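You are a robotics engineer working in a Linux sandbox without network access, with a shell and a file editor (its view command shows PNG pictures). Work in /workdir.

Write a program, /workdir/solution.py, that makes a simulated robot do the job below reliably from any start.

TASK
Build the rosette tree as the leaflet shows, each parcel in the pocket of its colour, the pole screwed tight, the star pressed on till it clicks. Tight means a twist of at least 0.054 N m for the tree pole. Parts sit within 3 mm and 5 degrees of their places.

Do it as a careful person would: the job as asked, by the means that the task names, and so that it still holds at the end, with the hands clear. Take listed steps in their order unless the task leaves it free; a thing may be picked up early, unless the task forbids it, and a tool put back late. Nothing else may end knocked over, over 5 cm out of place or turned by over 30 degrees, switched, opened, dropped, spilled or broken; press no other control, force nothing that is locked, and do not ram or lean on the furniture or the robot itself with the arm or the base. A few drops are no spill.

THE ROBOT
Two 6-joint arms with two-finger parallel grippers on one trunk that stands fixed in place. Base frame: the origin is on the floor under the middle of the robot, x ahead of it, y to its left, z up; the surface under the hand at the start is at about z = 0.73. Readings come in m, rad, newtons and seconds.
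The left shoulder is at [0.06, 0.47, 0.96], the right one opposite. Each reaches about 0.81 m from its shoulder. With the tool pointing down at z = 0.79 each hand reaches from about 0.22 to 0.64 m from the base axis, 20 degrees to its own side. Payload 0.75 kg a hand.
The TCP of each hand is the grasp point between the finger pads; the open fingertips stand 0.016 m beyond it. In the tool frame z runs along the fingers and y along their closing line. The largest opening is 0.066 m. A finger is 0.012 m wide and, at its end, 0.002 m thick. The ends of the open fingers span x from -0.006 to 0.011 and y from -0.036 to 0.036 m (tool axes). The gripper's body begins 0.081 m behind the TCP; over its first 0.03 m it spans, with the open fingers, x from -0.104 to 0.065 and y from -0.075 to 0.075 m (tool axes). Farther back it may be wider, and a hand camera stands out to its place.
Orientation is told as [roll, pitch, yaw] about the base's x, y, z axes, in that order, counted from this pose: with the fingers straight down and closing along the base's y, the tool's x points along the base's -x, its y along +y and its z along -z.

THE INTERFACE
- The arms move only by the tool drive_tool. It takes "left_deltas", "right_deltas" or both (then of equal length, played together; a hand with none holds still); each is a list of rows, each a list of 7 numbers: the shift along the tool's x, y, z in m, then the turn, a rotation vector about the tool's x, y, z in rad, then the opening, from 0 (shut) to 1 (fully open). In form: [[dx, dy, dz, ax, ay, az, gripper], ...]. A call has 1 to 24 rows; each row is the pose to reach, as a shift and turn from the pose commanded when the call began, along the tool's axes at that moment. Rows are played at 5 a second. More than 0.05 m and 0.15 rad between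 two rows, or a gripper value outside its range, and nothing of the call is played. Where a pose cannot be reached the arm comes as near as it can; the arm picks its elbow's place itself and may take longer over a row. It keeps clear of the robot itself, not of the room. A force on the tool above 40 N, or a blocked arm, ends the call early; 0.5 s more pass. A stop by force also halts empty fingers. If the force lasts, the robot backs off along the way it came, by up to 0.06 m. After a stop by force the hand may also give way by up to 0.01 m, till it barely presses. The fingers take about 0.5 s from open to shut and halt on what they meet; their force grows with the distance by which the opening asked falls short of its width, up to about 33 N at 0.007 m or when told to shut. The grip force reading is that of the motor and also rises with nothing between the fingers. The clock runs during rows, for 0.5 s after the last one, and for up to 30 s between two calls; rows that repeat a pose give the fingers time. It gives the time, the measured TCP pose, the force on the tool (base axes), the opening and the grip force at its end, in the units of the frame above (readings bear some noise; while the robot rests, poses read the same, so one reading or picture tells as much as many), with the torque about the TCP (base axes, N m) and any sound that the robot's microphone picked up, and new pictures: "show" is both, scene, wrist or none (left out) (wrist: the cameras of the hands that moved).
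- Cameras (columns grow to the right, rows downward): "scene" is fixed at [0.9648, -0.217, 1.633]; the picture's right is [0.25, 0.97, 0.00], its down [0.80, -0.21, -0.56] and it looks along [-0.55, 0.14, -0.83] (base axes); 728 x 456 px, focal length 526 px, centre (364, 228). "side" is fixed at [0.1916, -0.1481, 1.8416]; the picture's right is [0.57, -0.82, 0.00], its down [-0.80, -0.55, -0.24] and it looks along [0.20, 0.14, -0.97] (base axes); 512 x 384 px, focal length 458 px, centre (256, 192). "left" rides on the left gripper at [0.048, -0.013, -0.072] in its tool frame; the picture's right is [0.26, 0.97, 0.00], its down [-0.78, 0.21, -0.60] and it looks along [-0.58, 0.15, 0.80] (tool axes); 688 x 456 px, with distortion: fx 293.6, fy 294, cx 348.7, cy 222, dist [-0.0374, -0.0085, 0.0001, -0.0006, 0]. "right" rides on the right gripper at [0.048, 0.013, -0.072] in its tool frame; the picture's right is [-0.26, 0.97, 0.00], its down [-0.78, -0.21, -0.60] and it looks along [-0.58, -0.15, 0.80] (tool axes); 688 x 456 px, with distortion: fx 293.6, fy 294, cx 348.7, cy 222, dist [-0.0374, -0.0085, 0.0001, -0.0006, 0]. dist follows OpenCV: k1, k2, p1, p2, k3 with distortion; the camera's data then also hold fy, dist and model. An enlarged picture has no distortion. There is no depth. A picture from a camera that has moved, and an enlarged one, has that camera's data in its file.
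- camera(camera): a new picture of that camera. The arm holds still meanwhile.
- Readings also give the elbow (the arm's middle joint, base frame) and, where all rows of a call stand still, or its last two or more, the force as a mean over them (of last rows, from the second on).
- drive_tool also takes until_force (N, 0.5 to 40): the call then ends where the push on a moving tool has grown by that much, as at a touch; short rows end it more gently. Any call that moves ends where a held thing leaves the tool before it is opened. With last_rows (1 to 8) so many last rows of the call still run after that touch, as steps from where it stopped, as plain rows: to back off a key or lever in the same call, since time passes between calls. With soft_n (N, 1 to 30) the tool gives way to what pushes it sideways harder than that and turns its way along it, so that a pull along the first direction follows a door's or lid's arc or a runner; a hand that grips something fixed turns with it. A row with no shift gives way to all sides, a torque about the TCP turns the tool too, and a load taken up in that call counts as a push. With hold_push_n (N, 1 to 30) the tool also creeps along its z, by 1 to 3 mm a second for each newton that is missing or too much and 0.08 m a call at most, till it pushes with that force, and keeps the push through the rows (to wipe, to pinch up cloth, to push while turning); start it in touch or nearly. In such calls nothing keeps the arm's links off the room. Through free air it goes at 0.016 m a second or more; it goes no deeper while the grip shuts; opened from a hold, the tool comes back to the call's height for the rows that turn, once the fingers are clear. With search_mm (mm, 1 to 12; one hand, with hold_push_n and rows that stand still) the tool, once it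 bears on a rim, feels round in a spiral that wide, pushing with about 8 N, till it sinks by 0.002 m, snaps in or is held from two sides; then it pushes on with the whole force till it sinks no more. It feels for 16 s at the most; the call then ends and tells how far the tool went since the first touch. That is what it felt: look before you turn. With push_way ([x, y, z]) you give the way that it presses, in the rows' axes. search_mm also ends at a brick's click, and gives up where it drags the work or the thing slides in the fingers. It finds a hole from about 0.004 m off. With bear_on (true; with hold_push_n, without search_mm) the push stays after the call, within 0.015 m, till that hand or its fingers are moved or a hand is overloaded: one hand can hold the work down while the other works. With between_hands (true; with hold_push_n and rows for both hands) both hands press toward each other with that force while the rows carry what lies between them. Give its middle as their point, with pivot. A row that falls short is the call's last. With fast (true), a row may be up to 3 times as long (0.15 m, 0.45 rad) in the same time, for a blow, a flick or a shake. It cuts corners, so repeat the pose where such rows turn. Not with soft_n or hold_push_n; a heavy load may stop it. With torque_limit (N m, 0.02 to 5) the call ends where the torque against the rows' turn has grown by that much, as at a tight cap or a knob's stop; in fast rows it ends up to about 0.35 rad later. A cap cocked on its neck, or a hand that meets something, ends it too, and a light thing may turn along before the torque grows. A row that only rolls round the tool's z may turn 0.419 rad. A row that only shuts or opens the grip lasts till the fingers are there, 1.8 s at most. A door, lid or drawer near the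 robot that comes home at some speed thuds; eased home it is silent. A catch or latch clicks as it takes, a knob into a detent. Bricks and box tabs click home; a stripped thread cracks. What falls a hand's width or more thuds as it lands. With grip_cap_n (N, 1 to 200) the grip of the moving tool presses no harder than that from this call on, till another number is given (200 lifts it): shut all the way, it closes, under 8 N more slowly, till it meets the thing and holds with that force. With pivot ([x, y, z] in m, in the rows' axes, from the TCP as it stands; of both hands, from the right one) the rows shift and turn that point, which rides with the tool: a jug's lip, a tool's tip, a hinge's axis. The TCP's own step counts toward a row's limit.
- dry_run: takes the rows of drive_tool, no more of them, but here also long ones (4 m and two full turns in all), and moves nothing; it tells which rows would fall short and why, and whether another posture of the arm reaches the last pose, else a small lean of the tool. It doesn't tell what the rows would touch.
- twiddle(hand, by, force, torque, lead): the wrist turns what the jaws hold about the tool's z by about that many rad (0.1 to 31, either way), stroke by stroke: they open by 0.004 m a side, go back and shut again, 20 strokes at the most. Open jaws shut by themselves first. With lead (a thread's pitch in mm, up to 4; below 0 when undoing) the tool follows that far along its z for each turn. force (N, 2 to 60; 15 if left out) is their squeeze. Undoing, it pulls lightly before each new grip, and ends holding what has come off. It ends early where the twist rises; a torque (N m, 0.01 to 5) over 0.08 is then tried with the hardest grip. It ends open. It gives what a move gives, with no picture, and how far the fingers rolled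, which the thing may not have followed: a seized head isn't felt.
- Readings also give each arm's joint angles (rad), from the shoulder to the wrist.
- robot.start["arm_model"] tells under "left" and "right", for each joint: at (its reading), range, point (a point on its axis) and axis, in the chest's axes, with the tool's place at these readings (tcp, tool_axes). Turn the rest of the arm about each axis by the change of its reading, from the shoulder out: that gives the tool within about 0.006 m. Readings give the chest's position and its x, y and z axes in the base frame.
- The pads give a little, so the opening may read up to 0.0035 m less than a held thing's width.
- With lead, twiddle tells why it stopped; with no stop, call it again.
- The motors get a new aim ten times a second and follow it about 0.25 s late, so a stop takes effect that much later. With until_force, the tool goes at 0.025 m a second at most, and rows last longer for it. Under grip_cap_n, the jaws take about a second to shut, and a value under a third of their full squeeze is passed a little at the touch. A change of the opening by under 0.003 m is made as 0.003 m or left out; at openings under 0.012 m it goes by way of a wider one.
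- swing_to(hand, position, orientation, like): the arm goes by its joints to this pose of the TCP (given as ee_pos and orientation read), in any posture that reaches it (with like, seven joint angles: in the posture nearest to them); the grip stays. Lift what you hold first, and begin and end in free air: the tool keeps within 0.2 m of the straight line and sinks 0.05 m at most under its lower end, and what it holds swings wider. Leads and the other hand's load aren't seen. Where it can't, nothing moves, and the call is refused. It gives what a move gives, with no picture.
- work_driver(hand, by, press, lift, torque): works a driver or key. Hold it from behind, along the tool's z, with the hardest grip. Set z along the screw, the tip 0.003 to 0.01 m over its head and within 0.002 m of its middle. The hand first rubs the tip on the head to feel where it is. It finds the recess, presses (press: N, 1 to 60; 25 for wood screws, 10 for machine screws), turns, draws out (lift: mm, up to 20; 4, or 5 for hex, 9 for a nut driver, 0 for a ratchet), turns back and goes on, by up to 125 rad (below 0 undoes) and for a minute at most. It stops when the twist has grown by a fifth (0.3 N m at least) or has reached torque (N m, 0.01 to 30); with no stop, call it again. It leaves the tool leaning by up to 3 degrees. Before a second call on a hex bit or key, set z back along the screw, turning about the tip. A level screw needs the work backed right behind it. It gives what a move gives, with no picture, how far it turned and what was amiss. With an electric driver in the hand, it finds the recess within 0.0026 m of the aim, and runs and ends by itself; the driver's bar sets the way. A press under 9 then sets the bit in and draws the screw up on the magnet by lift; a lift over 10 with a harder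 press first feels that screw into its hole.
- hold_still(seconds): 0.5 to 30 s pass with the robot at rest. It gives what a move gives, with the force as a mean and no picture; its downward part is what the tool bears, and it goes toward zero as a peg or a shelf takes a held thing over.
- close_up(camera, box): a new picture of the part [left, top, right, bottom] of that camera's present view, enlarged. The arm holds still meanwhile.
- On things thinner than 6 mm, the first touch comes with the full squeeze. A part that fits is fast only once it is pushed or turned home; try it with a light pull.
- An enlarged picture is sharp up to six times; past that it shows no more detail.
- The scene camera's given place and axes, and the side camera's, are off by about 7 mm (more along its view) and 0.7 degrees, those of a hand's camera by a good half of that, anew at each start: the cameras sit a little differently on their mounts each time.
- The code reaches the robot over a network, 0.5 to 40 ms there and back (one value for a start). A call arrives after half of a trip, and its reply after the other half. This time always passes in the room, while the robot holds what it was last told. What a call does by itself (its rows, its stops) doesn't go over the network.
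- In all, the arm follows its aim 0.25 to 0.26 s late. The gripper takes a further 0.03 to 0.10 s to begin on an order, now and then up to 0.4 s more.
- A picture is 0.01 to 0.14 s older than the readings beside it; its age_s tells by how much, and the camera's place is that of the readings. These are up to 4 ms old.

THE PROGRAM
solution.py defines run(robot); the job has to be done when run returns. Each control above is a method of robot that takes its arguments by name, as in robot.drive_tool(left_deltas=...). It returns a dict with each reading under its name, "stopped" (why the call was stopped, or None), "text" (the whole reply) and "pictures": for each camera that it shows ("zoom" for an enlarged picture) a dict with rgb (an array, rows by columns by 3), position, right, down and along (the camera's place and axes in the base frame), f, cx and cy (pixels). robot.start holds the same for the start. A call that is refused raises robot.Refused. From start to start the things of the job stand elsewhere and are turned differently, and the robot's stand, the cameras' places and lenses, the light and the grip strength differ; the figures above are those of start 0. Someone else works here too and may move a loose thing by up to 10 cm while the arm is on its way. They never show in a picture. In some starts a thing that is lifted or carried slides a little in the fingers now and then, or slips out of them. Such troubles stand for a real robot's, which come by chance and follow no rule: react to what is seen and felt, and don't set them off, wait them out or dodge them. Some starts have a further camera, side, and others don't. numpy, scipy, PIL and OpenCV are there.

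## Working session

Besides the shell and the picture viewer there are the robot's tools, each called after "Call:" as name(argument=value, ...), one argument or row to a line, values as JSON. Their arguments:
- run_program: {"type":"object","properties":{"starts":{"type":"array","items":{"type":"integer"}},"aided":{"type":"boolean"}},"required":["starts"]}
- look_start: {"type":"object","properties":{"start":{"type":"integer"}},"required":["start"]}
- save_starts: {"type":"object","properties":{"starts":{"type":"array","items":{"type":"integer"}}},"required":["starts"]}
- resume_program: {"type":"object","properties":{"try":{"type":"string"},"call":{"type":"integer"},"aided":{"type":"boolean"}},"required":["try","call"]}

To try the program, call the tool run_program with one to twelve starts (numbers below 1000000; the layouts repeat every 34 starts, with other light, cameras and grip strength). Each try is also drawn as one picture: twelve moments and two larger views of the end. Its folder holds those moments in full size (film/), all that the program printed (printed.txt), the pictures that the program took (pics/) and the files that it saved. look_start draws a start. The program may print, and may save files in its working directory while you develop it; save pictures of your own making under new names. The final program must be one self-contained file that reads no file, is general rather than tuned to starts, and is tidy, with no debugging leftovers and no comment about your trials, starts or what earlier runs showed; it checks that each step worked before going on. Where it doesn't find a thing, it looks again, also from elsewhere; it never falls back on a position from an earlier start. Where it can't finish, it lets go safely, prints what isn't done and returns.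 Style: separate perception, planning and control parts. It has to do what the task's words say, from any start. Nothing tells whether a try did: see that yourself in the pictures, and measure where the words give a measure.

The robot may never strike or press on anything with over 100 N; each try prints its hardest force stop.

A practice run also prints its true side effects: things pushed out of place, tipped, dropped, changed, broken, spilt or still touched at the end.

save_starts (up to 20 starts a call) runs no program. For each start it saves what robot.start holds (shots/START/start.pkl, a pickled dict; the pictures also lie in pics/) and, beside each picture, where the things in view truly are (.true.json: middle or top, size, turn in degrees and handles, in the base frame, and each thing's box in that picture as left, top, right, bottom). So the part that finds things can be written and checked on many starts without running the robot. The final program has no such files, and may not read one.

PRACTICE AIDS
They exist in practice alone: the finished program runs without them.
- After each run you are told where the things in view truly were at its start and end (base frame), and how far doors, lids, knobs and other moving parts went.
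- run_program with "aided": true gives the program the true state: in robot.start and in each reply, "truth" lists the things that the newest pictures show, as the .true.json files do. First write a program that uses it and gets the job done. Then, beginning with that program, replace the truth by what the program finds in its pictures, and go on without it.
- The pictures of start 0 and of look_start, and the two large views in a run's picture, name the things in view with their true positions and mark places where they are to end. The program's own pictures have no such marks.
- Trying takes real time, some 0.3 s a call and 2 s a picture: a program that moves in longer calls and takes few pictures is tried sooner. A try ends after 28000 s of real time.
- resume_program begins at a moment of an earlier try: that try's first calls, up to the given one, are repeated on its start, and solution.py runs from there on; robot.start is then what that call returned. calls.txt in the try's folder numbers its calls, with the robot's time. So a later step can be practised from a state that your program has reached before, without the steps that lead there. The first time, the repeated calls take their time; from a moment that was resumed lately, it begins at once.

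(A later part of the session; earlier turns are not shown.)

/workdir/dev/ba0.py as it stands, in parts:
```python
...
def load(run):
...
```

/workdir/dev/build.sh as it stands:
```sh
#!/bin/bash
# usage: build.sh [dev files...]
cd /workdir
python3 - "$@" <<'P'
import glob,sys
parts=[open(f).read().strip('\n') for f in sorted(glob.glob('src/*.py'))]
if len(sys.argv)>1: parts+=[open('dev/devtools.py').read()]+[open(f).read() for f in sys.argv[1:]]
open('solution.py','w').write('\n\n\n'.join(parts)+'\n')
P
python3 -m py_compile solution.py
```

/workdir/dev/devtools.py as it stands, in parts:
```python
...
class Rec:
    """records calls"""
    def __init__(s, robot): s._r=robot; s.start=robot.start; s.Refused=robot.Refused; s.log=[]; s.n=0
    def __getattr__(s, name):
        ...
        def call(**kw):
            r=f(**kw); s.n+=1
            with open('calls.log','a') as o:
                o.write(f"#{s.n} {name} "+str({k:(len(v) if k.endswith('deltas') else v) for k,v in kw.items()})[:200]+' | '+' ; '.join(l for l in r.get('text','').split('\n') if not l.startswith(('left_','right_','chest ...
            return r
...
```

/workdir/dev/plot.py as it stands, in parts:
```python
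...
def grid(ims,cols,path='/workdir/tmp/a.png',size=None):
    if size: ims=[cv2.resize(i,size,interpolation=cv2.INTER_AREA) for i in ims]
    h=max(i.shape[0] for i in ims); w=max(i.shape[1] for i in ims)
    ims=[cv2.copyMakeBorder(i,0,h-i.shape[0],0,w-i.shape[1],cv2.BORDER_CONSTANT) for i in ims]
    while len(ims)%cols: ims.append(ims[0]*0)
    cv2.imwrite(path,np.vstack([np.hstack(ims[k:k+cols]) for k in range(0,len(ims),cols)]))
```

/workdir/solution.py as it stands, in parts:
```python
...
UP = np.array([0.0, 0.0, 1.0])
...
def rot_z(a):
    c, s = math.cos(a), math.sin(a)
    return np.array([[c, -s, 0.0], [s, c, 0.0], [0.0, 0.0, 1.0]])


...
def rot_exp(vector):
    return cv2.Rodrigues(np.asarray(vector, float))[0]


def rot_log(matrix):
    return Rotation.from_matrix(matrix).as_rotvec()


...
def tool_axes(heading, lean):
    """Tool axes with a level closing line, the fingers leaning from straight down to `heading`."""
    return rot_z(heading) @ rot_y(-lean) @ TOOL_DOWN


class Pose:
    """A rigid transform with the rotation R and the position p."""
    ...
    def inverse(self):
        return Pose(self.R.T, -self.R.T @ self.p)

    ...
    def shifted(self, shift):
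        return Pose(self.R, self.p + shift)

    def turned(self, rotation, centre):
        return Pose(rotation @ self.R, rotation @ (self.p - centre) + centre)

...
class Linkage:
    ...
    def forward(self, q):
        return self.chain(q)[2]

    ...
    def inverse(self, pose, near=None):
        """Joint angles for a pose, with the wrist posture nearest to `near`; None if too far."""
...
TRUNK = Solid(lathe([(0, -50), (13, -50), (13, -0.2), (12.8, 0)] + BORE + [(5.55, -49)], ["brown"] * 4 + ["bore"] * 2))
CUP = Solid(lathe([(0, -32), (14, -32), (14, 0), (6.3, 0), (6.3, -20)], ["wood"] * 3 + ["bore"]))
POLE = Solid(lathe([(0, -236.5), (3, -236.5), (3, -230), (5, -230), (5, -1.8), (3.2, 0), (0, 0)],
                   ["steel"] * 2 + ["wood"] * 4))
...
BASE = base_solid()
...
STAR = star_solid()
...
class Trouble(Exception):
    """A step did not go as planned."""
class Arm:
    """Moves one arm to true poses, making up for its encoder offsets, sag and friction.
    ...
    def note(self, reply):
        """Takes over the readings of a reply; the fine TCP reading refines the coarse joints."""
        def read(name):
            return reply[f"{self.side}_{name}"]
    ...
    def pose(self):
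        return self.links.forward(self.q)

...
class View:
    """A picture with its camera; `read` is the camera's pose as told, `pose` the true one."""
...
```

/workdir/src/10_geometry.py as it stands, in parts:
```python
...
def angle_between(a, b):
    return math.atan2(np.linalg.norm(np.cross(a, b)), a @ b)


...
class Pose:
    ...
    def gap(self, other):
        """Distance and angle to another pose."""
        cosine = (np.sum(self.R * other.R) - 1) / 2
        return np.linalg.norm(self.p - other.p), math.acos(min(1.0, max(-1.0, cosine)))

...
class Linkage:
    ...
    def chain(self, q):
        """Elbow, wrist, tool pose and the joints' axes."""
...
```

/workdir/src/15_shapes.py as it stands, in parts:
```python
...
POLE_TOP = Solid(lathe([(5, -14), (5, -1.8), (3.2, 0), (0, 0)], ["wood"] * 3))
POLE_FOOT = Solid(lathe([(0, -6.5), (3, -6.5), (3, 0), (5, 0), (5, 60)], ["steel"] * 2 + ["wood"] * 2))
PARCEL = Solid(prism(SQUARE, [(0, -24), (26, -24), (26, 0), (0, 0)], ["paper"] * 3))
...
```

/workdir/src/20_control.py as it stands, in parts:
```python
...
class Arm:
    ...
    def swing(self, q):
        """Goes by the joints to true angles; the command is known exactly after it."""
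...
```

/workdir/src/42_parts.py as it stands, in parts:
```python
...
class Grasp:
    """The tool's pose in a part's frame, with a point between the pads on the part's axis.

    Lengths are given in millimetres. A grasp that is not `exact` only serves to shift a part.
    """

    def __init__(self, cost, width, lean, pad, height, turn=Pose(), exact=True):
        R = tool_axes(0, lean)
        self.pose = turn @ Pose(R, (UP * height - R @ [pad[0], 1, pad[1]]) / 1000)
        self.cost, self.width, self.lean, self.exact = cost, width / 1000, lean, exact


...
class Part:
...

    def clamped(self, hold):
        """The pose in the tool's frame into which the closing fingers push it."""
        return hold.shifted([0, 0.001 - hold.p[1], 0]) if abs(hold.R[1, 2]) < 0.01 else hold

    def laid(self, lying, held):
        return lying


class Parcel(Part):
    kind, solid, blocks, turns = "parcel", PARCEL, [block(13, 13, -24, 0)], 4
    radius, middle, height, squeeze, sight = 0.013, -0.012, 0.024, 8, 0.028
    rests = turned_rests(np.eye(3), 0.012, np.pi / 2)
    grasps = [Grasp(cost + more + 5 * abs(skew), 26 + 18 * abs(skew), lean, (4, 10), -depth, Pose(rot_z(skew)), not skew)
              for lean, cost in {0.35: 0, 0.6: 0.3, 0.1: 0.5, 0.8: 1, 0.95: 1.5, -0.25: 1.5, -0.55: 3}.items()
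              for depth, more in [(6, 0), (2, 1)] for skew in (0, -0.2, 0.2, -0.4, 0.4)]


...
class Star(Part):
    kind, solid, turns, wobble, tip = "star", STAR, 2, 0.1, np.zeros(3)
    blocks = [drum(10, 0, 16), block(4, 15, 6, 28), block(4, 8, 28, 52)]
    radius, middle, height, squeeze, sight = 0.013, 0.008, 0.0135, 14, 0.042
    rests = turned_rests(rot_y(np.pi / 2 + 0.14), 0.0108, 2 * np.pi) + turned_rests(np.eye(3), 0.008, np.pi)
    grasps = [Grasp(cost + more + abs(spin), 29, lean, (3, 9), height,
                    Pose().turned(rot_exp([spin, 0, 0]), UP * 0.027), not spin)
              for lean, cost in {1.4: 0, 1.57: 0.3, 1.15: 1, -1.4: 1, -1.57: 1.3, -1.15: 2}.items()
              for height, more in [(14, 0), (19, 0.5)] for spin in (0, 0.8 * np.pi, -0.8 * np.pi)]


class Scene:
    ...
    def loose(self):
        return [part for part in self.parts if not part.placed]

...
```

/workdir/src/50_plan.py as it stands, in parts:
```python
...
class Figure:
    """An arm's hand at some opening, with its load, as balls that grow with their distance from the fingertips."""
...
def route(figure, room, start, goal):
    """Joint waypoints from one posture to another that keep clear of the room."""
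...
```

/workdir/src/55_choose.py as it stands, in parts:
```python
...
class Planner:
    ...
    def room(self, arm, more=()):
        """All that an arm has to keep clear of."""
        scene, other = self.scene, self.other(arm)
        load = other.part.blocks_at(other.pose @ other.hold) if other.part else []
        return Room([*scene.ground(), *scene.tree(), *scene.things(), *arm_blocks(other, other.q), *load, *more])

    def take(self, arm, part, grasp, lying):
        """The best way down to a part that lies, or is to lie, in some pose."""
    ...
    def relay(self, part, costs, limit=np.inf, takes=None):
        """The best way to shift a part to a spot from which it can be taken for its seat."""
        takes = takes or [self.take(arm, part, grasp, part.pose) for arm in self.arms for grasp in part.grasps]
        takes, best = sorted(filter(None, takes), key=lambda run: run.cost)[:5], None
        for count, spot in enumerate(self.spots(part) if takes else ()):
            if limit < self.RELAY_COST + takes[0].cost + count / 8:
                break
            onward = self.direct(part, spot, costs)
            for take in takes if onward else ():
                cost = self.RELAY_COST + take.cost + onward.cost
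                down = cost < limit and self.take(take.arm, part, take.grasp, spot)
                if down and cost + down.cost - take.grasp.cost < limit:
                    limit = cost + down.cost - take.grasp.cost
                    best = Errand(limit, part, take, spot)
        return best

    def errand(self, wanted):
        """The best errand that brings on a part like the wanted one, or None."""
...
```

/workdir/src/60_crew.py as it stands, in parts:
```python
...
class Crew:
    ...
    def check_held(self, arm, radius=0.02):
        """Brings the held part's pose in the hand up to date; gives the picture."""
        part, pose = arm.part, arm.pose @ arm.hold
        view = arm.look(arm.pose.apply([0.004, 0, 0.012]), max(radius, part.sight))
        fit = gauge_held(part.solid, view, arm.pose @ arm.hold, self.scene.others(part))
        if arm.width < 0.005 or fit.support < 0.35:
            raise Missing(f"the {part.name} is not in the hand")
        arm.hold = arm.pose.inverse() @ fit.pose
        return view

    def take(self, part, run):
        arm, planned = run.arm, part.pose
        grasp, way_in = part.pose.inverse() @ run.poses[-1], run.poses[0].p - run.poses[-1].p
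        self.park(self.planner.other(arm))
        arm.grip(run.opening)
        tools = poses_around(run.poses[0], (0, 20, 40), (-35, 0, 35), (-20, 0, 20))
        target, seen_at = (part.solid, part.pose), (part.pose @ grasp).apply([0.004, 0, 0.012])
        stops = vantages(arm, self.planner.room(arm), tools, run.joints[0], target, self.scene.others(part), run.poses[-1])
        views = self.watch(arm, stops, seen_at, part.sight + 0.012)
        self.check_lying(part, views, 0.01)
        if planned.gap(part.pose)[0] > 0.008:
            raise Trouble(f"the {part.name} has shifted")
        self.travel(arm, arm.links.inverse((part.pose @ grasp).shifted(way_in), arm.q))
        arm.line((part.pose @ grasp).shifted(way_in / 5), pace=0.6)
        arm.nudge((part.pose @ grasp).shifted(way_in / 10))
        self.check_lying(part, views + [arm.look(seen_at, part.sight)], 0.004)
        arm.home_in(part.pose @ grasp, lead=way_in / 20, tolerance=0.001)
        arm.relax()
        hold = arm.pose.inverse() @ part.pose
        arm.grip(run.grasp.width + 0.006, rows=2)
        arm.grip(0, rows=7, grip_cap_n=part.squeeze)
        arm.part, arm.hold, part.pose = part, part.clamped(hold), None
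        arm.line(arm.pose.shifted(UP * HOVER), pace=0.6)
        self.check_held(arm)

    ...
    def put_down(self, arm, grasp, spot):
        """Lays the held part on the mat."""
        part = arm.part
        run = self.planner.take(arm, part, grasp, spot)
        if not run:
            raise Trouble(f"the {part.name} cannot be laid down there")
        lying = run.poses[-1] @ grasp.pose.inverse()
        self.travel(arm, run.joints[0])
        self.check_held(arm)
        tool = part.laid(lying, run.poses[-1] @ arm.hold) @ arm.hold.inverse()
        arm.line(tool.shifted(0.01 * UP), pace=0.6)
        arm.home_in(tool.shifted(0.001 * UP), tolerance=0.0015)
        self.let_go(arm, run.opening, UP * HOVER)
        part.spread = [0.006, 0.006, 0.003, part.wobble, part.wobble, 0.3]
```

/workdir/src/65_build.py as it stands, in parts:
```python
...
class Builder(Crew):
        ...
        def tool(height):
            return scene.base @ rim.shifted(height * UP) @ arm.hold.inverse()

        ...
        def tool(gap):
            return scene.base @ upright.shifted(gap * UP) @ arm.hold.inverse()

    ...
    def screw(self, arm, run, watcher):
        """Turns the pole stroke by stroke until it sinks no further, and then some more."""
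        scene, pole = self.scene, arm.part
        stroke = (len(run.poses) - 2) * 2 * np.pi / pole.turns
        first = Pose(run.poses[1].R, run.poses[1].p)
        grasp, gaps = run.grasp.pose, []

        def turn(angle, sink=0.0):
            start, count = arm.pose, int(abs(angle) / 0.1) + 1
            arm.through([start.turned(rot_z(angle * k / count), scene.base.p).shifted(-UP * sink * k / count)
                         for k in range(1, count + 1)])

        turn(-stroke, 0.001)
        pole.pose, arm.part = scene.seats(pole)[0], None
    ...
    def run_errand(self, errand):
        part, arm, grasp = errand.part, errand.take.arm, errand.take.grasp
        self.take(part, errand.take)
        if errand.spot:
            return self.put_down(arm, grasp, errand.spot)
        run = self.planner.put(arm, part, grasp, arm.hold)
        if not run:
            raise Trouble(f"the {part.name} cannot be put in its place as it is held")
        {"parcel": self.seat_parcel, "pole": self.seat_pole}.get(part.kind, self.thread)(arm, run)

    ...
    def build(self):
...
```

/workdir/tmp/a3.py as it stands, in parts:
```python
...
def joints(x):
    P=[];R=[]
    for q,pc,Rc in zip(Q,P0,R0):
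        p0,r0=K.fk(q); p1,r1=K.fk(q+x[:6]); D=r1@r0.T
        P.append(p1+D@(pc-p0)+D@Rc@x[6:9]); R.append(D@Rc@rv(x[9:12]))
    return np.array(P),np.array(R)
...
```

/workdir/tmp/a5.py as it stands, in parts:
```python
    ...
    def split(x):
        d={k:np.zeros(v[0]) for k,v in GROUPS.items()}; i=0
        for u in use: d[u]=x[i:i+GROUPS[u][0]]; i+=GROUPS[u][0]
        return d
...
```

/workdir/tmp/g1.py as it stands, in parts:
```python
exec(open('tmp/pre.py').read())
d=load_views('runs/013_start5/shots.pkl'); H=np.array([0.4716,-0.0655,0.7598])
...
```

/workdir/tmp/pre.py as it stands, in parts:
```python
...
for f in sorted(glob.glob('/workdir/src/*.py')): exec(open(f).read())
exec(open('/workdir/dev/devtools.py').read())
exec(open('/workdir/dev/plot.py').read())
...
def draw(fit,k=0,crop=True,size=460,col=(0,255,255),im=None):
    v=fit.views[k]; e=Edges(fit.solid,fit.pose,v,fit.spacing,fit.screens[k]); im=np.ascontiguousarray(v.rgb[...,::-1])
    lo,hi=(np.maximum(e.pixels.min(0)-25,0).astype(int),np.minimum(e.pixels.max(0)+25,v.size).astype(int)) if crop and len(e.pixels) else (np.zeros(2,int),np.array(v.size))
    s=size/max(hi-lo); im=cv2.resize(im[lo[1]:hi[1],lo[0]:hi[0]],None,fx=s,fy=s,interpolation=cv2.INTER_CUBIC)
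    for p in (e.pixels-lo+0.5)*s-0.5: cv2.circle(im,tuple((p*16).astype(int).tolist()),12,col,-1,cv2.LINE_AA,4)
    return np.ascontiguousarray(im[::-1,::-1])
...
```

```bash
cd /workdir && df -h . | tail -1 && python3 - <<'E'
def sub(fn,a,b):
    s=open(fn).read(); assert a in s,(fn,a); open(fn,'w').write(s.replace(a,b,1))
sub('src/42_parts.py','''
    def clamped(self, hold):
        """The pose in the tool's frame into which the closing fingers push it."""
        return hold.shifted([0, 0.001 - hold.p[1], 0]) if abs(hold.R[1, 2]) < 0.01 else hold

    def laid(self, lying, held):
        return lying
''','')
sub('src/42_parts.py','''    Lengths are given in millimetres. A grasp that is not `exact` only serves to shift a part.
    """

    def __init__(self, cost, width, lean, pad, height, turn=Pose(), exact=True):
        R = tool_axes(0, lean)
        self.pose = turn @ Pose(R, (UP * height - R @ [pad[0], 1, pad[1]]) / 1000)
        self.cost, self.width, self.lean, self.exact = cost, width / 1000, lean, exact
''','''    Lengths are given in millimetres. The closing fingers turn a `skew` away, which leaves the grasp
    `firm`. A grasp that is not `exact` only serves to shift a part.
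    """

    def __init__(self, cost, width, lean, pad, height, turn=None, skew=0):
        R = tool_axes(0, lean)
        self.pose = Pose(rot_z(skew)) @ (turn or Pose()) @ Pose(R, (UP * height - R @ [pad[0], 1, pad[1]]) / 1000)
        self.cost, self.width, self.lean = cost + 5 * abs(skew), width * (1 + 0.7 * abs(skew)) / 1000, lean
        self.firm = Grasp(cost, width, lean, pad, height) if skew else self
        self.exact = not (turn or skew)
''')
sub('src/42_parts.py','''Grasp(cost + more + 5 * abs(skew), 26 + 18 * abs(skew), lean, (4, 10), -depth, Pose(rot_z(skew)), not skew)''','''Grasp(cost + more, 26, lean, (4, 10), -depth, skew=skew)''')
sub('src/42_parts.py','''                    Pose().turned(rot_exp([spin, 0, 0]), UP * 0.027), not spin)''','''                    Pose().turned(rot_exp([spin, 0, 0]), UP * 0.027) if spin else None)''')
sub('src/55_choose.py','''down = cost < limit and self.take(take.arm, part, take.grasp, spot)
                if down and cost + down.cost - take.grasp.cost < limit:
                    limit = cost + down.cost - take.grasp.cost''','''down = cost < limit and self.take(take.arm, part, take.grasp.firm, spot)
                if down and cost + down.cost - down.grasp.cost < limit:
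                    limit = cost + down.cost - down.grasp.cost''')
sub('src/60_crew.py','''        arm, planned = run.arm, part.pose
        grasp, way_in = part.pose.inverse() @ run.poses[-1], run.poses[0].p - run.poses[-1].p
''','''        arm, grasp, way_in = run.arm, run.grasp.pose, run.poses[0].p - run.poses[-1].p
        part.pose = planned = run.poses[-1] @ grasp.inverse()
''')
sub('src/60_crew.py','''        hold = arm.pose.inverse() @ part.pose
''','''        miss = arm.pose.inverse() @ part.pose @ grasp
''')
sub('src/60_crew.py','''        arm.part, arm.hold, part.pose = part, part.clamped(hold), None
''','''        arm.part, arm.hold, part.pose = part, Pose(miss.R, miss.p * [1, 0, 1]) @ run.grasp.firm.pose.inverse(), None
''')
sub('src/60_crew.py','''        tool = part.laid(lying, run.poses[-1] @ arm.hold) @ arm.hold.inverse()
''','''        tool = lying @ arm.hold.inverse()
''')
sub('src/60_crew.py','''        part, pose = arm.part, arm.pose @ arm.hold
''','''        part = arm.part
''')
sub('src/65_build.py','errand.take.arm, errand.take.grasp\n','errand.take.arm, errand.take.grasp.firm\n')
sub('src/65_build.py','''        first = Pose(run.poses[1].R, run.poses[1].p)
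''','')
E
cat > dev/harness.py <<'E'
import types, traceback
SOL=types.ModuleType('sol'); sys.modules['sol']=SOL
for _n,_c in list(globals().items()):
    if isinstance(_c,type) and _c.__module__ in(__name__,'builtins','sol') and _n[0].isupper(): _c.__module__='sol'; setattr(SOL,_n,_c)
def _vget(s):
    d=dict(s.__dict__); d['cache']={}; d['rgb']=cv2.imencode('.jpg',s.rgb,[cv2.IMWRITE_JPEG_QUALITY,96,cv2.IMWRITE_JPEG_SAMPLING_FACTOR,cv2.IMWRITE_JPEG_SAMPLING_FACTOR_444])[1]; return d
def _vset(s,d): s.__dict__.update(d); s.rgb=cv2.imdecode(d['rgb'],1)
View.__getstate__=_vget; View.__setstate__=_vset
Arm.__getstate__=lambda s:{k:v for k,v in s.__dict__.items() if k not in('robot','reply')}
class DEV: robot=None; builder=None; t0=time.time(); n0=0; k=0
def ncall(): return DEV.n0+(DEV.robot.n if DEV.robot else 0)
def log(*a):
    with open('log.txt','a') as o: print('#%d %.0fs'%(ncall(),time.time()-DEV.t0),*a,file=o)
def mm(v): return '['+' '.join('%.1f'%x for x in np.array(v)*1e3)+']'
def deg(v): return '['+' '.join('%.1f'%x for x in np.degrees(v))+']'
def solid_name(s):
    for n in 'BEAD TRUNK POLE POLE_TOP POLE_FOOT PARCEL BASE STAR CUP'.split():
        if globals()[n].quads.shape==s.quads.shape and np.allclose(globals()[n].quads,s.quads): return n
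    return 'ROSETTE'
def watch_gauge(f):
    def g(solid,views,pose,*a,**k):
        fit=f(solid,views,pose,*a,**k)
        if DEV.robot:
            DEV.k+=1; who=sys._getframe(1).f_code.co_name; name=f'g{DEV.k} {who} {solid_name(solid)}'
            log('  ',name,'n%d sup %.2f'%(len(fit.views),fit.support),'d',mm(fit.pose.p-pose.p),deg(rot_log(fit.pose.R@pose.R.T)))
            with open('gauges.pkl','ab') as o: pickle.dump(dict(k=DEV.k,name=name,fit=fit,f=f.__name__,pose=pose,a=a,kw=k),o)
        return fit
    return g
gauge=watch_gauge(gauge); gauge_held=watch_gauge(gauge_held)
def wrap_method(cls,name,before=None,after=None):
    f=getattr(cls,name)
    def g(s,*a,**k):
        if before: before(s,*a,**k)
        r=f(s,*a,**k)
        if after: after(s,r,*a,**k)
        return r
    setattr(cls,name,g)
def checkpoint(b,*a):
    pickle.dump((b,ncall(),DEV.k),open(f'state_{ncall()}.pkl','wb'))
def _errand(b,e):
    checkpoint(b); r=e.take; log('ERRAND',e.part.name,r.arm.side,'lean',r.grasp.lean,'cost %.1f'%e.cost,'at',mm(e.part.centre),'spot '+mm(e.spot.p) if e.spot else '')
wrap_method(Builder,'run_errand',_errand)
wrap_method(Arm,'nudge',None,lambda s,r,*a,**k:log('      nudge',mm(r),'F',s.force))
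wrap_method(Arm,'grip',None,lambda s,r,o,*a,**k:o==0 and log('   grip',s.width,s.reply[s.side+'_grasp_force']))
wrap_method(Arm,'press',None,lambda s,r,rest,f:log('   press',f,mm(s.pose.p-s.links.forward(rest+s.offsets).p),s.force,s.sounds))
def _finder(s,scene,views,*a):
    if DEV.robot: pickle.dump(views,open(f'survey_{ncall()}.pkl','wb'))
wrap_method(Finder,'__init__',_finder)
wrap_method(Finder,'find_parts',None,lambda s,r:DEV.robot and log('SURVEY missing:',[p.name for p in s.scene.loose() if not p.pose]))
_ti=Trouble.__init__
def _trouble(s,*a):
    _ti(s,*a)
    if DEV.robot: log('TROUBLE',*a); print('#%d'%ncall(),'T:',*a)
Trouble.__init__=_trouble
RESUME=None
_run=run
def run(robot):
    DEV.robot=robot=Rec(robot)
    try:
        if RESUME:
            b,DEV.n0,DEV.k=pickle.load(open(RESUME,'rb')); robot.n0=DEV.n0
            for arm in b.arms.values():
                rested=arm.rested; arm.robot=robot; arm.note(robot.start) if arm.side+'_ee_pos' in robot.start else None; arm.rested=rested
            b.build()
        else: _run(robot)
    except Exception: log(traceback.format_exc()); print(traceback.format_exc()[-700:])
    log('END'); print('calls',ncall(),'real %.0fs'%(time.time()-DEV.t0))
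E
python3 - <<'E'
s=open('/workdir/dev/devtools.py').read()
s=s.replace("s.log=[]; s.n=0","s.log=[]; s.n=0; s.n0=0").replace('f"#{s.n} {name} "','f"#{s.n+s.n0} {name} "')
open('/workdir/dev/devtools.py','w').write(s)
E
cat > dev/resume.sh <<'E'
#!/bin/bash
# usage: resume.sh run call [more dev files]
cd /workdir; f=$(ls /workdir/runs/$(printf %03d $1)_*/state_$2.pkl | head -1); echo "RESUME='$f'" > tmp/res.py; shift; shift
dev/build.sh dev/harness.py tmp/res.py "$@"; echo $f
E
chmod +x dev/resume.sh; dev/build.sh dev/harness.py && python3 -m pyflakes solution.py 2>/dev/null | head; echo ok
```

```text
/dev/vda        252G  2.6G   79G   4% /
ok
```

Call:
run_program(
  starts=[0],
)

```text
start 0: the program ran to its end; ended at 158 s after 162 calls; force stops 0; side effects: tr parcel is still touched; picture: runs/032_start0/film.png
truly, at the start (base frame, m): red toy parcel middle [0.318, -0.072, 0.751], turned -155.0 degrees; blue toy parcel middle [0.427, -0.046, 0.751], turned -165.0 degrees; red toy parcel middle [0.321, -0.022, 0.751], turned -6.0 degrees; blue toy parcel middle [0.343, -0.232, 0.751], turned 9.0 degrees; tree trunk middle [0.616, 0.114, 0.764], turned 150.0 degrees; giant green rosette middle [0.578, 0.24, 0.751], turned 95.0 degrees; red spacer bead middle [0.413, 0.221, 0.744], turned 21.0 degrees; huge cream rosette middle [0.611, -0.36, 0.751], turned 88.0 degrees; red spacer bead middle [0.328, 0.241, 0.744], turned -9.0 degrees; large green rosette middle [0.492, -0.217, 0.75], turned -90.0 degrees; red spacer bead middle [0.337, 0.279, 0.744], turned -85.0 degrees; medium cream rosette middle [0.428, 0.086, 0.75], turned 88.0 degrees; red spacer bead middle [0.412, -0.005, 0.744], turned -90.0 degrees; small green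 rosette middle [0.464, -0.419, 0.747], turned 159.0 degrees; red spacer bead middle [0.386, -0.063, 0.744], turned 180.0 degrees; little cream rosette middle [0.445, 0.31, 0.745], turned -69.0 degrees
truly, at the end (base frame, m): red toy parcel middle [0.318, -0.072, 0.751], turned -155.0 degrees; blue toy parcel middle [0.485, -0.096, 0.765], turned -180.0 degrees; red toy parcel middle [0.321, -0.022, 0.751], turned -6.0 degrees; blue toy parcel middle [0.341, -0.233, 0.811], turned 9.0 degrees; tree trunk middle [0.616, 0.114, 0.764], turned 149.0 degrees; giant green rosette middle [0.578, 0.24, 0.751], turned 95.0 degrees; red spacer bead middle [0.413, 0.221, 0.744], turned 21.0 degrees; huge cream rosette middle [0.611, -0.36, 0.751], turned 88.0 degrees; red spacer bead middle [0.328, 0.241, 0.744], turned -9.0 degrees; large green rosette middle [0.492, -0.217, 0.75], turned -90.0 degrees; red spacer bead middle [0.337, 0.279, 0.744], turned -85.0 degrees; medium cream rosette middle [0.428, 0.086, 0.75], turned 88.0 degrees; red spacer bead middle [0.412, -0.005, 0.744], turned -90.0 degrees; small green rosette middle [0.464, -0.419, 0.747], turned 159.0 degrees; red spacer bead middle [0.386, -0.063, 0.744], turned 180.0 degrees; little cream rosette middle [0.445, 0.31, 0.745], turned -69.0 degrees
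#161 T: the right arm cannot swing there: it found no way there; nothing moved
"solution.py", line 1932, in run_errand
    {"parcel": self.seat_parcel, "pole": self.seat_pole}.get(part.kind, self.thread)(arm, run)
    ~~~~~~~~~~~~~~~~~~~~~~~~~~~~~~~~~~~~~~~~~~~~~~~~~~~~~~~~~~~~~~~~~~~~~~~~~~~~~~~~^^^^^^^^^^
  File "solution.py", line 1735, in seat_parcel
    self.travel(arm, run.joints[0])
    ~~~~~~~~~~~^^^^^^^^^^^^^^^^^^^^
  File "solution.py", line 1601, in travel
    arm.swing(start + (stop - start) * k / count)
    ~~~~~~~~~^^^^^^^^^^^^^^^^^^^^^^^^^^^^^^^^^^^^
  File "solution.py", line 424, in swing
    raise Trouble(f"the {self.side} arm cannot swing there: {refusal}") from None
sol.Trouble: the right arm cannot swing there: it found no way there; nothing moved

calls 161 real 174s
```

```bash
cd /workdir && cat runs/032_start0/log.txt | cut -c1-170 | head -70; tail -8 runs/032_start0/calls.log | cut -c1-260; wc -l solution.py; cat > tmp/gv.py <<'E'
exec(open('tmp/pre.py').read()); exec(open('dev/harness.py').read())
def rundir(r): return sorted(glob.glob('runs/*'))[-1] if r=='last' else glob.glob(f'runs/{r}*')[0] if '_' in str(r) else glob.glob(f'runs/{int(r):03d}_*')[0]
def gauges(r):
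    out={}
    with open(rundir(r)+'/gauges.pkl','rb') as f:
        while True:
            try: g=pickle.load(f); out[g['k']]=g
            except EOFError: return out
def thumb(fit,k,label,size=300,crop=True):
    im=draw(fit,k,crop,size); im=(255*(im/255.)**0.7).astype(np.uint8); cv2.putText(im,label,(3,12),0,0.4,(0,255,255)); return im
if sys.argv[0].endswith('gv.py'):
    # usage: gv.py run cols size ks...
    G=gauges(sys.argv[1]); ims=[]
    ks=[k for a in sys.argv[4:] for k in (range(int(a.split('-')[0]),int(a.split('-')[-1])+1) if a[0].isdigit() else [k for k in G if a in G[k]['name']]) if k in G]
    for k in ks:
        f=G[k]['fit']
        for j in range(len(f.views)): ims.append(thumb(f,j,G[k]['name'].replace('check_','')+' %.2f'%f.support,int(sys.argv[3]),not os.environ.get('FULL')))
    grid(ims,int(sys.argv[2]))
E
python3 tmp/gv.py 32 5 260 1-30
```

```text
#94 84s SURVEY missing: []
#94 89s ERRAND blue parcel right lean 0.35 cost 0.4 at [430.0 -45.8 749.5] 
#99 106s    g1 check_lying PARCEL n1 sup 0.87 d [0.1 0.1 0.8] [0.1 0.1 -0.3]
#102 108s       nudge [-0.4 0.2 -0.9] F [0.5 1.9 4.3]
#104 110s    g2 check_lying PARCEL n2 sup 0.83 d [-0.1 -0.1 0.3] [0.1 0.1 0.1]
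#105 110s       nudge [0.7 -0.9 0.3] F [-5.3 -5.5  5.9]
#106 111s       nudge [0.3 0.4 0.1] F [ 1.2 -0.2  4.3]
#107 112s       nudge [0.1 -0.3 -1.3] F [-4.6 -7.1  3.8]
#110 116s    grip 0.0252 7.6
#113 118s    g3 check_held PARCEL n1 sup 0.81 d [0.4 -1.1 -0.2] [0.2 -2.0 -0.5]
#116 121s    g4 check_held PARCEL n1 sup 0.84 d [0.3 0.1 -0.1] [0.0 0.5 0.1]
#119 124s    g5 check_held PARCEL n1 sup 0.84 d [0.6 -0.2 -1.3] [0.2 0.5 -0.2]
#119 124s    g6 check_base BASE n1 sup 0.84 d [0.5 0.2 0.5] [0.1 0.0 0.2]
#120 126s       nudge [0.3 0.4 1.4] F [3.5 1.2 4.6]
#121 127s       nudge [-0.4 -0.1 0.9] F [2.8 1.5 4.1]
#122 128s       nudge [0.1 0.7 0.4] F [-6.7 -6.5  3.7]
#123 129s       nudge [0.1 -0.4 0.2] F [ 3.6  4.5 -1.8]
#125 130s    g7 check_held PARCEL n1 sup 0.86 d [0.3 0.2 0.0] [0.1 0.1 0.0]
#125 131s    g8 check_base BASE n1 sup 0.88 d [-0.1 0.2 0.1] [-0.0 -0.0 -0.0]
#126 132s       nudge [0.2 -0.4 -0.8] F [ 5.4  3.8 -7.2]
#127 133s       nudge [-0.7 -0.1 -0.9] F [ 9.9  8.7 -2.3]
#128 134s       nudge [-1.3 -0.7 -0.4] F [-11.8 -11.2   2.5]
#129 135s       nudge [-0.3 -0.2 -0.4] F [-11.3 -11.4   4.3]
#131 137s    g9 check_held PARCEL n1 sup 0.86 d [-0.1 -0.1 -0.2] [-0.2 0.1 -0.0]
#131 137s    g10 check_base BASE n1 sup 0.86 d [-0.1 -0.2 -0.1] [0.1 0.0 -0.0]
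#132 139s       nudge [-0.5 0.7 -0.6] F [3.5 4.6 6.3]
#133 142s       nudge [0.7 1.1 1.5] F [-12.2  -9.7   3.3]
#135 144s    g11 check_held PARCEL n1 sup 0.80 d [0.2 0.2 0.4] [0.1 0.3 -0.0]
#135 144s    g12 check_base BASE n1 sup 0.85 d [0.2 0.1 0.2] [0.1 -0.0 0.1]
#136 147s       nudge [1.3 0.5 0.0] F [3.7 1.6 4.8]
#141 153s    g13 check_seated PARCEL n1 sup 0.89 d [-1.5 0.6 0.9] [-0.6 0.3 -0.1]
#141 154s ERRAND blue parcel right lean 0.8 cost 1.4 at [347.1 -232.7 749.2] 
#146 159s    g14 check_lying PARCEL n1 sup 0.55 d [1.3 -0.2 0.7] [0.0 -0.1 -1.0]
#149 161s       nudge [-1.7 -1.0 0.6] F [-2.1 -5.2  7.4]
#151 162s    g15 check_lying PARCEL n2 sup 0.77 d [-1.4 0.8 0.9] [0.0 0.1 -0.2]
#152 163s       nudge [-0.7 -1.1 -0.5] F [-1.9 -4.6  8.4]
#153 164s       nudge [-1.4 0.3 -0.6] F [-2.9 -6.3  7. ]
#154 165s       nudge [-0.8 0.8 -0.1] F [-3.6 -4.5  6.7]
#155 165s       nudge [0.5 -0.6 -0.2] F [-3.8 -2.8 -3.1]
#158 170s    grip 0.0252 7.6
#161 173s    g16 check_held PARCEL n1 sup 0.77 d [0.1 -0.6 -0.5] [0.3 0.2 0.3]
#161 174s TROUBLE the right arm cannot swing there: it found no way there; nothing moved
#161 174s Traceback (most recent call last):
  File "solution.py", line 2051, in run
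    else: _run(robot)
          ~~~~^^^^^^^
  File "solution.py", line 1957, in run
    builder.build()
    ~~~~~~~~~~~~~^^
  File "solution.py", line 1949, in build
    self.run_errand(errand)
    ~~~~~~~~~~~~~~~^^^^^^^^
  File "solution.py", line 2020, in g
    r=f(s,*a,**k)
  File "solution.py", line 1932, in run_errand
    {"parcel": self.seat_parcel, "pole": self.seat_pole}.get(part.kind, self.thread)(arm, run)
    ~~~~~~~~~~~~~~~~~~~~~~~~~~~~~~~~~~~~~~~~~~~~~~~~~~~~~~~~~~~~~~~~~~~~~~~~~~~~~~~~^^^^^^^^^^
  File "solution.py", line 1735, in seat_parcel
    self.travel(arm, run.joints[0])
    ~~~~~~~~~~~^^^^^^^^^^^^^^^^^^^^
  File "solution.py", line 1601, in travel
    arm.swing(start + (stop - start) * k / count)
    ~~~~~~~~~^^^^^^^^^^^^^^^^^^^^^^^^^^^^^^^^^^^^
  File "solution.py", line 424, in swing
    raise Trouble(f"the {self.side} arm cannot swing there: {refusal}") from None
sol.Trouble: the right arm cannot swing there: it found no way there; nothing moved

#161 174s END
#154 drive_tool {'right_deltas': 2} | t: 149.8 ; right joints allow a turn about the tool's z of: [3.316, -2.793]
#155 drive_tool {'right_deltas': 2} | t: 150.8 ; right joints allow a turn about the tool's z of: [3.316, -2.793]
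#156 drive_tool {'right_deltas': 1} | t: 151.5 ; right joints allow a turn about the tool's z of: [3.316, -2.793]
#157 drive_tool {'right_deltas': 2} | t: 153.1 ; right joints allow a turn about the tool's z of: [3.316, -2.793]
#158 drive_tool {'right_deltas': 7, 'grip_cap_n': 8} | t: 155.4 ; right joints allow a turn about the tool's z of: [3.316, -2.793]
#159 drive_tool {'right_deltas': 5} | t: 156.9 ; right joints allow a turn about the tool's z of: [3.665, -2.443]
#160 drive_tool {'right_deltas': 1} | t: 157.6 ; right joints allow a turn about the tool's z of: [3.665, -2.443]
#161 close_up {'camera': 'right', 'box': [214, 89, 474, 262]} | 2.58 times; it has an f, cx and cy of its own
2054 solution.py
```

View /workdir/tmp/a.png

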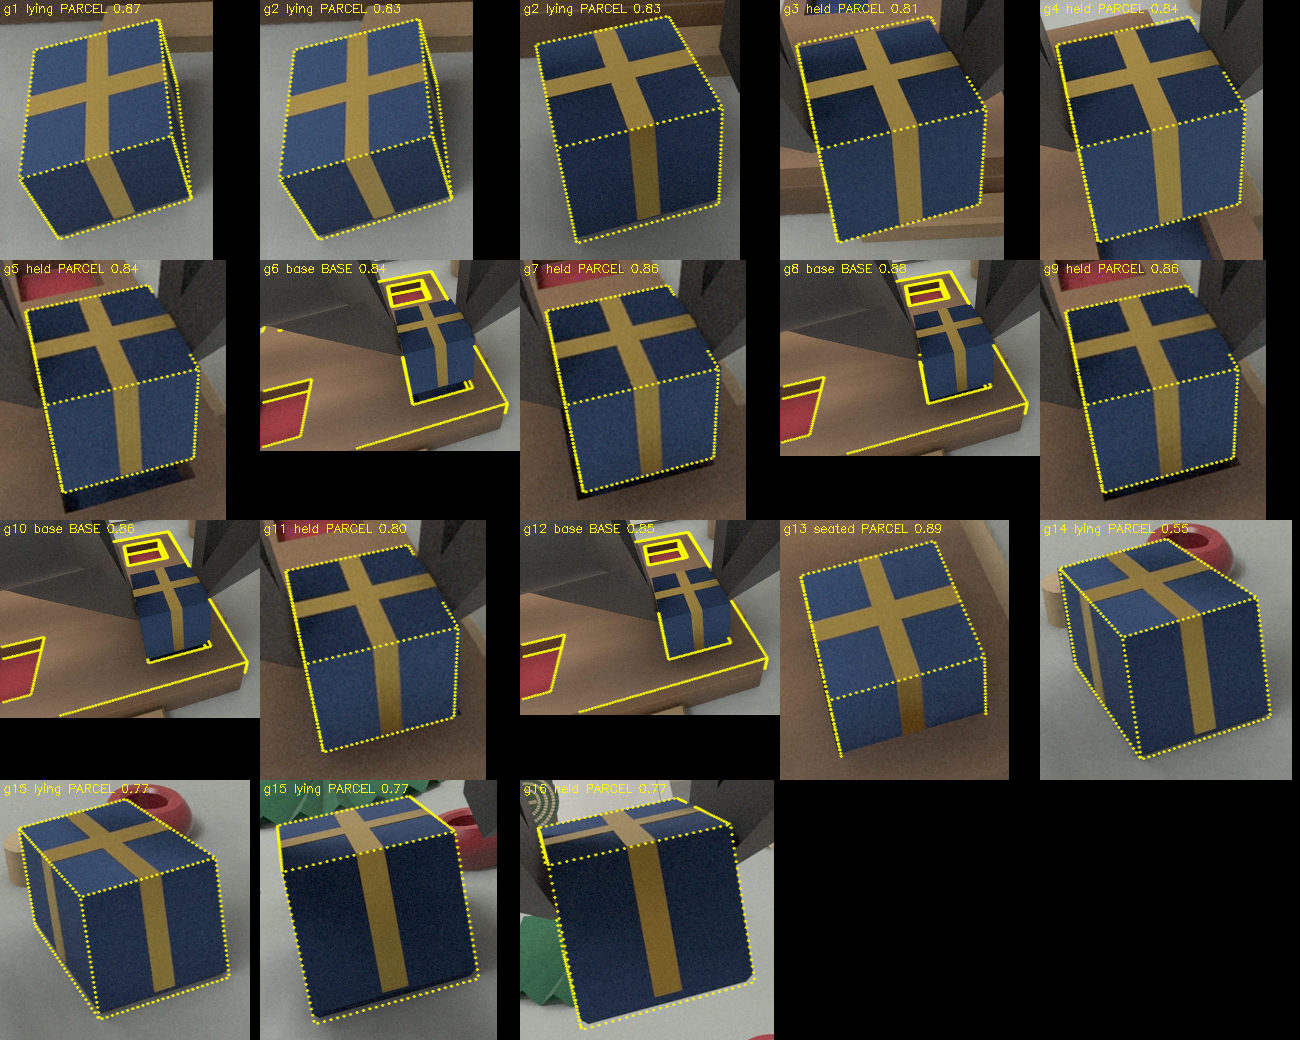

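```bash
cd /workdir && cat > tmp/q1.py <<'E'
exec(open('tmp/gv.py').read())
b,n,k=pickle.load(open(rundir(32)+'/state_141.pkl','rb')); S=b.scene; P=b.planner
e=P.errand([p for p in S.loose() if p.name=='blue parcel'][0]); arm=e.take.arm; part=e.part
print(e.take.joints.round(2)); arm.motor=e.take.joints[0]-arm.offsets; arm.part,arm.hold,part.pose=part,e.take.grasp.pose.inverse(),None; arm.width=0.025
run=P.put(arm,part,e.take.grasp,arm.hold); print(run.joints.round(2))
r=route(Figure(arm,arm.width,True),P.room(arm),arm.q,run.joints[0]); print(np.round(r,2))
for t in np.linspace(0,1,11):
    q=arm.q+(r[0]-arm.q)*t; el,wr,tool,_=arm.links.chain(q); print(q.round(2),tool.p.round(3),wr.round(3),el.round(3))
E
python3 tmp/q1.py
```

```text
[[ 0.97  0.24  2.48  1.24 -0.57 -0.57]
 [ 0.97  0.4   2.47  1.04 -0.63 -0.33]
 [ 0.97  0.48  2.46  0.96 -0.67 -0.23]]
[[ 0.9   1.02  0.91 -0.84  0.84  1.36]
 [ 0.9   1.05  0.91 -0.86  0.82  1.38]
 [ 0.9   1.08  0.9  -0.87  0.81  1.4 ]
 [ 0.9   1.1   0.89 -0.88  0.8   1.42]
 [ 0.95  0.93  1.11 -0.92  0.81  1.51]]
[[ 0.9   0.95  0.89 -0.78  0.9   1.26]
 [ 0.9   1.02  0.91 -0.84  0.84  1.36]]
[ 0.97  0.24  2.48  1.24 -0.57 -0.57] [ 0.343 -0.235  0.825] [ 0.202 -0.261  0.964] [ 0.133 -0.363  1.237]
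[ 0.97  0.31  2.32  1.04 -0.42 -0.39] [ 0.357 -0.164  0.828] [ 0.228 -0.227  0.966] [ 0.144 -0.348  1.228]
[ 0.96  0.38  2.16  0.84 -0.27 -0.21] [ 0.366 -0.104  0.831] [ 0.254 -0.195  0.969] [ 0.156 -0.334  1.216]
[ 0.95  0.45  2.    0.63 -0.13 -0.02] [ 0.373 -0.058  0.833] [ 0.278 -0.165  0.973] [ 0.167 -0.32   1.204]
[0.94 0.52 1.84 0.43 0.02 0.16] [ 0.381 -0.024  0.832] [ 0.302 -0.137  0.977] [ 0.178 -0.307  1.19 ]
[0.94 0.59 1.68 0.23 0.17 0.34] [ 0.395 -0.003  0.829] [ 0.325 -0.111  0.982] [ 0.189 -0.295  1.176]
[0.93 0.66 1.52 0.03 0.32 0.53] [0.416 0.008 0.826] [ 0.346 -0.089  0.987] [ 0.199 -0.285  1.16 ]
[ 0.92  0.73  1.36 -0.17  0.46  0.71] [0.445 0.01  0.826] [ 0.366 -0.069  0.992] [ 0.209 -0.275  1.143]
[ 0.91  0.8   1.21 -0.38  0.61  0.89] [0.48  0.004 0.832] [ 0.384 -0.052  0.998] [ 0.218 -0.266  1.125]
[ 0.9   0.88  1.05 -0.58  0.76  1.08] [ 0.519 -0.008  0.846] [ 0.4   -0.037  1.004] [ 0.226 -0.259  1.107]
[ 0.9   0.95  0.89 -0.78  0.9   1.26] [ 0.557 -0.025  0.87 ] [ 0.414 -0.026  1.01 ] [ 0.234 -0.253  1.087]
```

```bash
cd /workdir && cat > dev/t1.py <<'E'
def run(robot):
    DEV.robot=robot=Rec(robot)
    b,DEV.n0,DEV.k=pickle.load(open(RESUME,'rb')); arm=b.arms['right']; arm.robot=robot
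    r=robot.hold_still(seconds=0.5); arm.note(r); arm.opening=0
    q0=arm.q.copy(); q1=np.array([0.9,0.95,0.89,-0.78,0.9,1.26]); print(q0.round(2))
    def attempt(name,q,back=True):
        try: t=arm.reply['t']; arm.swing(q); print(name,'ok',np.abs(arm.q-q).max().round(3),round(arm.reply['t']-t,1),end=' | ')
        except Trouble as e: print(name,'REFUSED',end=' | '); return
        if back:
            try: arm.swing(q0)
            except Trouble: print('back refused',end=' | ')
    Trouble.__init__=_ti
    attempt('same',q0)
    for t in (0.1,0.2,0.3,0.36,0.4,0.45,0.5,0.55,0.6,0.8,1.0): attempt(t,q0+(q1-q0)*t)
    print()
E
dev/resume.sh 32 141 dev/t1.py
```

```text
/workdir/runs/032_start0/state_141.pkl
```

Call:
resume_program(
  try="032_start0",
  call=161,
)

```text
start 0: the program ran to its end; ended at 168 s after 17 calls; force stops 0; side effects: tr parcel is still touched; picture: runs/033_start0/film.png
truly, at the start (base frame, m): red toy parcel middle [0.318, -0.072, 0.751], turned -155.0 degrees; blue toy parcel middle [0.427, -0.046, 0.751], turned -165.0 degrees; red toy parcel middle [0.321, -0.022, 0.751], turned -6.0 degrees; blue toy parcel middle [0.343, -0.232, 0.751], turned 9.0 degrees; tree trunk middle [0.616, 0.114, 0.764], turned 150.0 degrees; giant green rosette middle [0.578, 0.24, 0.751], turned 95.0 degrees; red spacer bead middle [0.413, 0.221, 0.744], turned 21.0 degrees; huge cream rosette middle [0.611, -0.36, 0.751], turned 88.0 degrees; red spacer bead middle [0.328, 0.241, 0.744], turned -9.0 degrees; large green rosette middle [0.492, -0.217, 0.75], turned -90.0 degrees; red spacer bead middle [0.337, 0.279, 0.744], turned -85.0 degrees; medium cream rosette middle [0.428, 0.086, 0.75], turned 88.0 degrees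; red spacer bead middle [0.412, -0.005, 0.744], turned -90.0 degrees; small green rosette middle [0.464, -0.419, 0.747], turned 159.0 degrees; red spacer bead middle [0.386, -0.063, 0.744], turned 180.0 degrees; little cream rosette middle [0.445, 0.31, 0.745], turned -69.0 degrees
truly, at the end (base frame, m): red toy parcel middle [0.318, -0.072, 0.751], turned -155.0 degrees; blue toy parcel middle [0.485, -0.096, 0.765], turned -180.0 degrees; red toy parcel middle [0.321, -0.022, 0.751], turned -6.0 degrees; blue toy parcel middle [0.341, -0.23, 0.812], turned 9.0 degrees; tree trunk middle [0.616, 0.114, 0.764], turned 149.0 degrees; giant green rosette middle [0.578, 0.24, 0.751], turned 95.0 degrees; red spacer bead middle [0.413, 0.221, 0.744], turned 21.0 degrees; huge cream rosette middle [0.611, -0.36, 0.751], turned 88.0 degrees; red spacer bead middle [0.328, 0.241, 0.744], turned -9.0 degrees; large green rosette middle [0.492, -0.217, 0.75], turned -90.0 degrees; red spacer bead middle [0.337, 0.279, 0.744], turned -85.0 degrees; medium cream rosette middle [0.428, 0.086, 0.75], turned 88.0 degrees; red spacer bead middle [0.412, -0.005, 0.744], turned -90.0 degrees; small green rosette middle [0.464, -0.419, 0.747], turned 159.0 degrees; red spacer bead middle [0.386, -0.063, 0.744], turned 180.0 degrees; little cream rosette middle [0.445, 0.31, 0.745], turned -69.0 degrees
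[ 0.98  0.23  2.46  1.31 -0.57 -0.62]
same ok 0.003 0.7 | 0.1 ok 0.01 1.0 | 0.2 ok 0.019 1.2 | 0.3 ok 0.056 1.7 | 0.36 REFUSED | 0.4 REFUSED | 0.45 REFUSED | 0.5 REFUSED | 0.55 REFUSED | 0.6 REFUSED | 0.8 REFUSED | 1.0 REFUSED |
```

```bash
cd /workdir && cat > tmp/q1.py <<'E'
exec(open('tmp/gv.py').read())
b,n,k=pickle.load(open(rundir(32)+'/state_141.pkl','rb')); arm=b.arms['right']
q0=np.array([0.98,0.23,2.46,1.31,-0.57,-0.62]); q1=np.array([0.9,0.95,0.89,-0.78,0.9,1.26]); T0=arm.links.forward(q0)
for t in (0.1,0.2,0.3,0.36,0.4,0.45,0.5,0.55,0.6,0.8,1.0):
    T=arm.links.forward(q0+(q1-q0)*t); print(t,'tilt %.3f'%angle_between(UP,T.R@T0.R.T@UP),'turn %.2f'%T.gap(T0)[1],'z axis %.2f'%angle_between(T.R[:,2],T0.R[:,2]),T.p.round(3))
E
python3 tmp/q1.py; sed -n 113,116p runs/032_start0/calls.log | cut -c1-230;  sed -n 142,148p runs/032_start0/calls.log | cut -c1-230
```

```text
0.1 tilt 0.173 turn 0.20 z axis 0.20 [ 0.36  -0.161  0.833]
0.2 tilt 0.301 turn 0.37 z axis 0.36 [ 0.368 -0.1    0.837]
0.3 tilt 0.385 turn 0.49 z axis 0.48 [ 0.374 -0.053  0.839]
0.36 tilt 0.415 turn 0.53 z axis 0.53 [ 0.378 -0.031  0.839]
0.4 tilt 0.427 turn 0.56 z axis 0.56 [ 0.382 -0.019  0.838]
0.45 tilt 0.434 turn 0.57 z axis 0.57 [ 0.387 -0.007  0.836]
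0.5 tilt 0.432 turn 0.57 z axis 0.57 [0.394 0.002 0.834]
0.55 tilt 0.422 turn 0.56 z axis 0.56 [0.403 0.008 0.832]
0.6 tilt 0.406 turn 0.54 z axis 0.54 [0.414 0.012 0.829]
0.8 tilt 0.268 turn 0.32 z axis 0.32 [0.477 0.007 0.831]
1.0 tilt 0.010 turn 0.15 z axis 0.11 [ 0.555 -0.023  0.866]
#113 close_up {'camera': 'right', 'box': [209, 89, 468, 261]} | 2.59 times; it has an f, cx and cy of its own
#114 swing_to {'hand': 'right', 'position': [0.4929969950332563, -0.1049414555767203, 0.8269377816993926], 'orientation': [0.05362649241688937, -0.24874803362748832, -0.07716611612758752], 'like': [0.75162157721538 | t: 115.3
#115 drive_tool {'right_deltas': 1} | t: 116.0 ; right joints allow a turn about the tool's z of: [2.094, -3.84]
#116 close_up {'camera': 'right', 'box': [211, 87, 471, 260]} | 2.57 times; it has an f, cx and cy of its own
#142 drive_tool {'right_deltas': 3} | t: 138.6 ; right joints allow a turn about the tool's z of: [2.094, -4.014]
#143 swing_to {'hand': 'right', 'position': [0.3717792013689857, -0.038019357605079726, 0.8396842549312582], 'orientation': [0.5647945230256713, -0.4062185768873905, 0.0457910010032333], 'like': [0.9106732705990307 | t: 140.5
#144 swing_to {'hand': 'right', 'position': [0.34158355760832393, -0.21247394306698963, 0.8132786672256036], 'orientation': [0.06746506797338989, -0.7781207408208263, 0.044559545147780356], 'like': [1.0311543931006 | t: 142.1
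#145 drive_tool {'right_deltas': 1} | t: 142.8 ; right joints allow a turn about the tool's z of: [3.491, -2.443]
#146 close_up {'camera': 'right', 'box': [74, 0, 361, 190]} | 2.14 times; it has an f, cx and cy of its own
#147 swing_to {'hand': 'right', 'position': [0.34852356695551723, -0.247831161288091, 0.8319144043010407], 'orientation': [0.06959058800017577, -0.77576715565717, 0.030637060566745398], 'like': [0.9383914068213517, | t: 143.8
#148 drive_tool {'right_deltas': 4} | t: 145.2 ; right joints allow a turn about the tool's z of: [3.316, -2.618]
```

```bash
cd /workdir && python3 - <<'E'
s=open('dev/t1.py').read()
s=s[:s.index("    attempt('same',q0)")]+'''    e=np.eye(6); T0=arm.pose
    q0=arm.links.inverse(T0.shifted([0.05,0.05,0.1]),q0); attempt('up',q0,False); print(q0.round(2))
    for d in (0.3,0.45,0.6,0.9): attempt('pitch%g'%d,q0-d*e[4])
    for d in (0.45,0.7,1.5): attempt('roll%g'%d,q0+d*e[5])
    T=arm.links.forward(q0)
    for d in (0.5,-0.5,-1.0): attempt('yaw%g'%d,arm.links.inverse(T.turned(rot_z(d),T.p),q0))
    print()
    for d in (0.25,0.5,0.75,1.0): attempt('step%g(%.2f)'%(d,q0[4]+d),q0+d*e[4],False)
    print()
'''
open('dev/t1.py','w').write(s)
E
dev/resume.sh 32 141 dev/t1.py
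```

```text
/workdir/runs/032_start0/state_141.pkl
```

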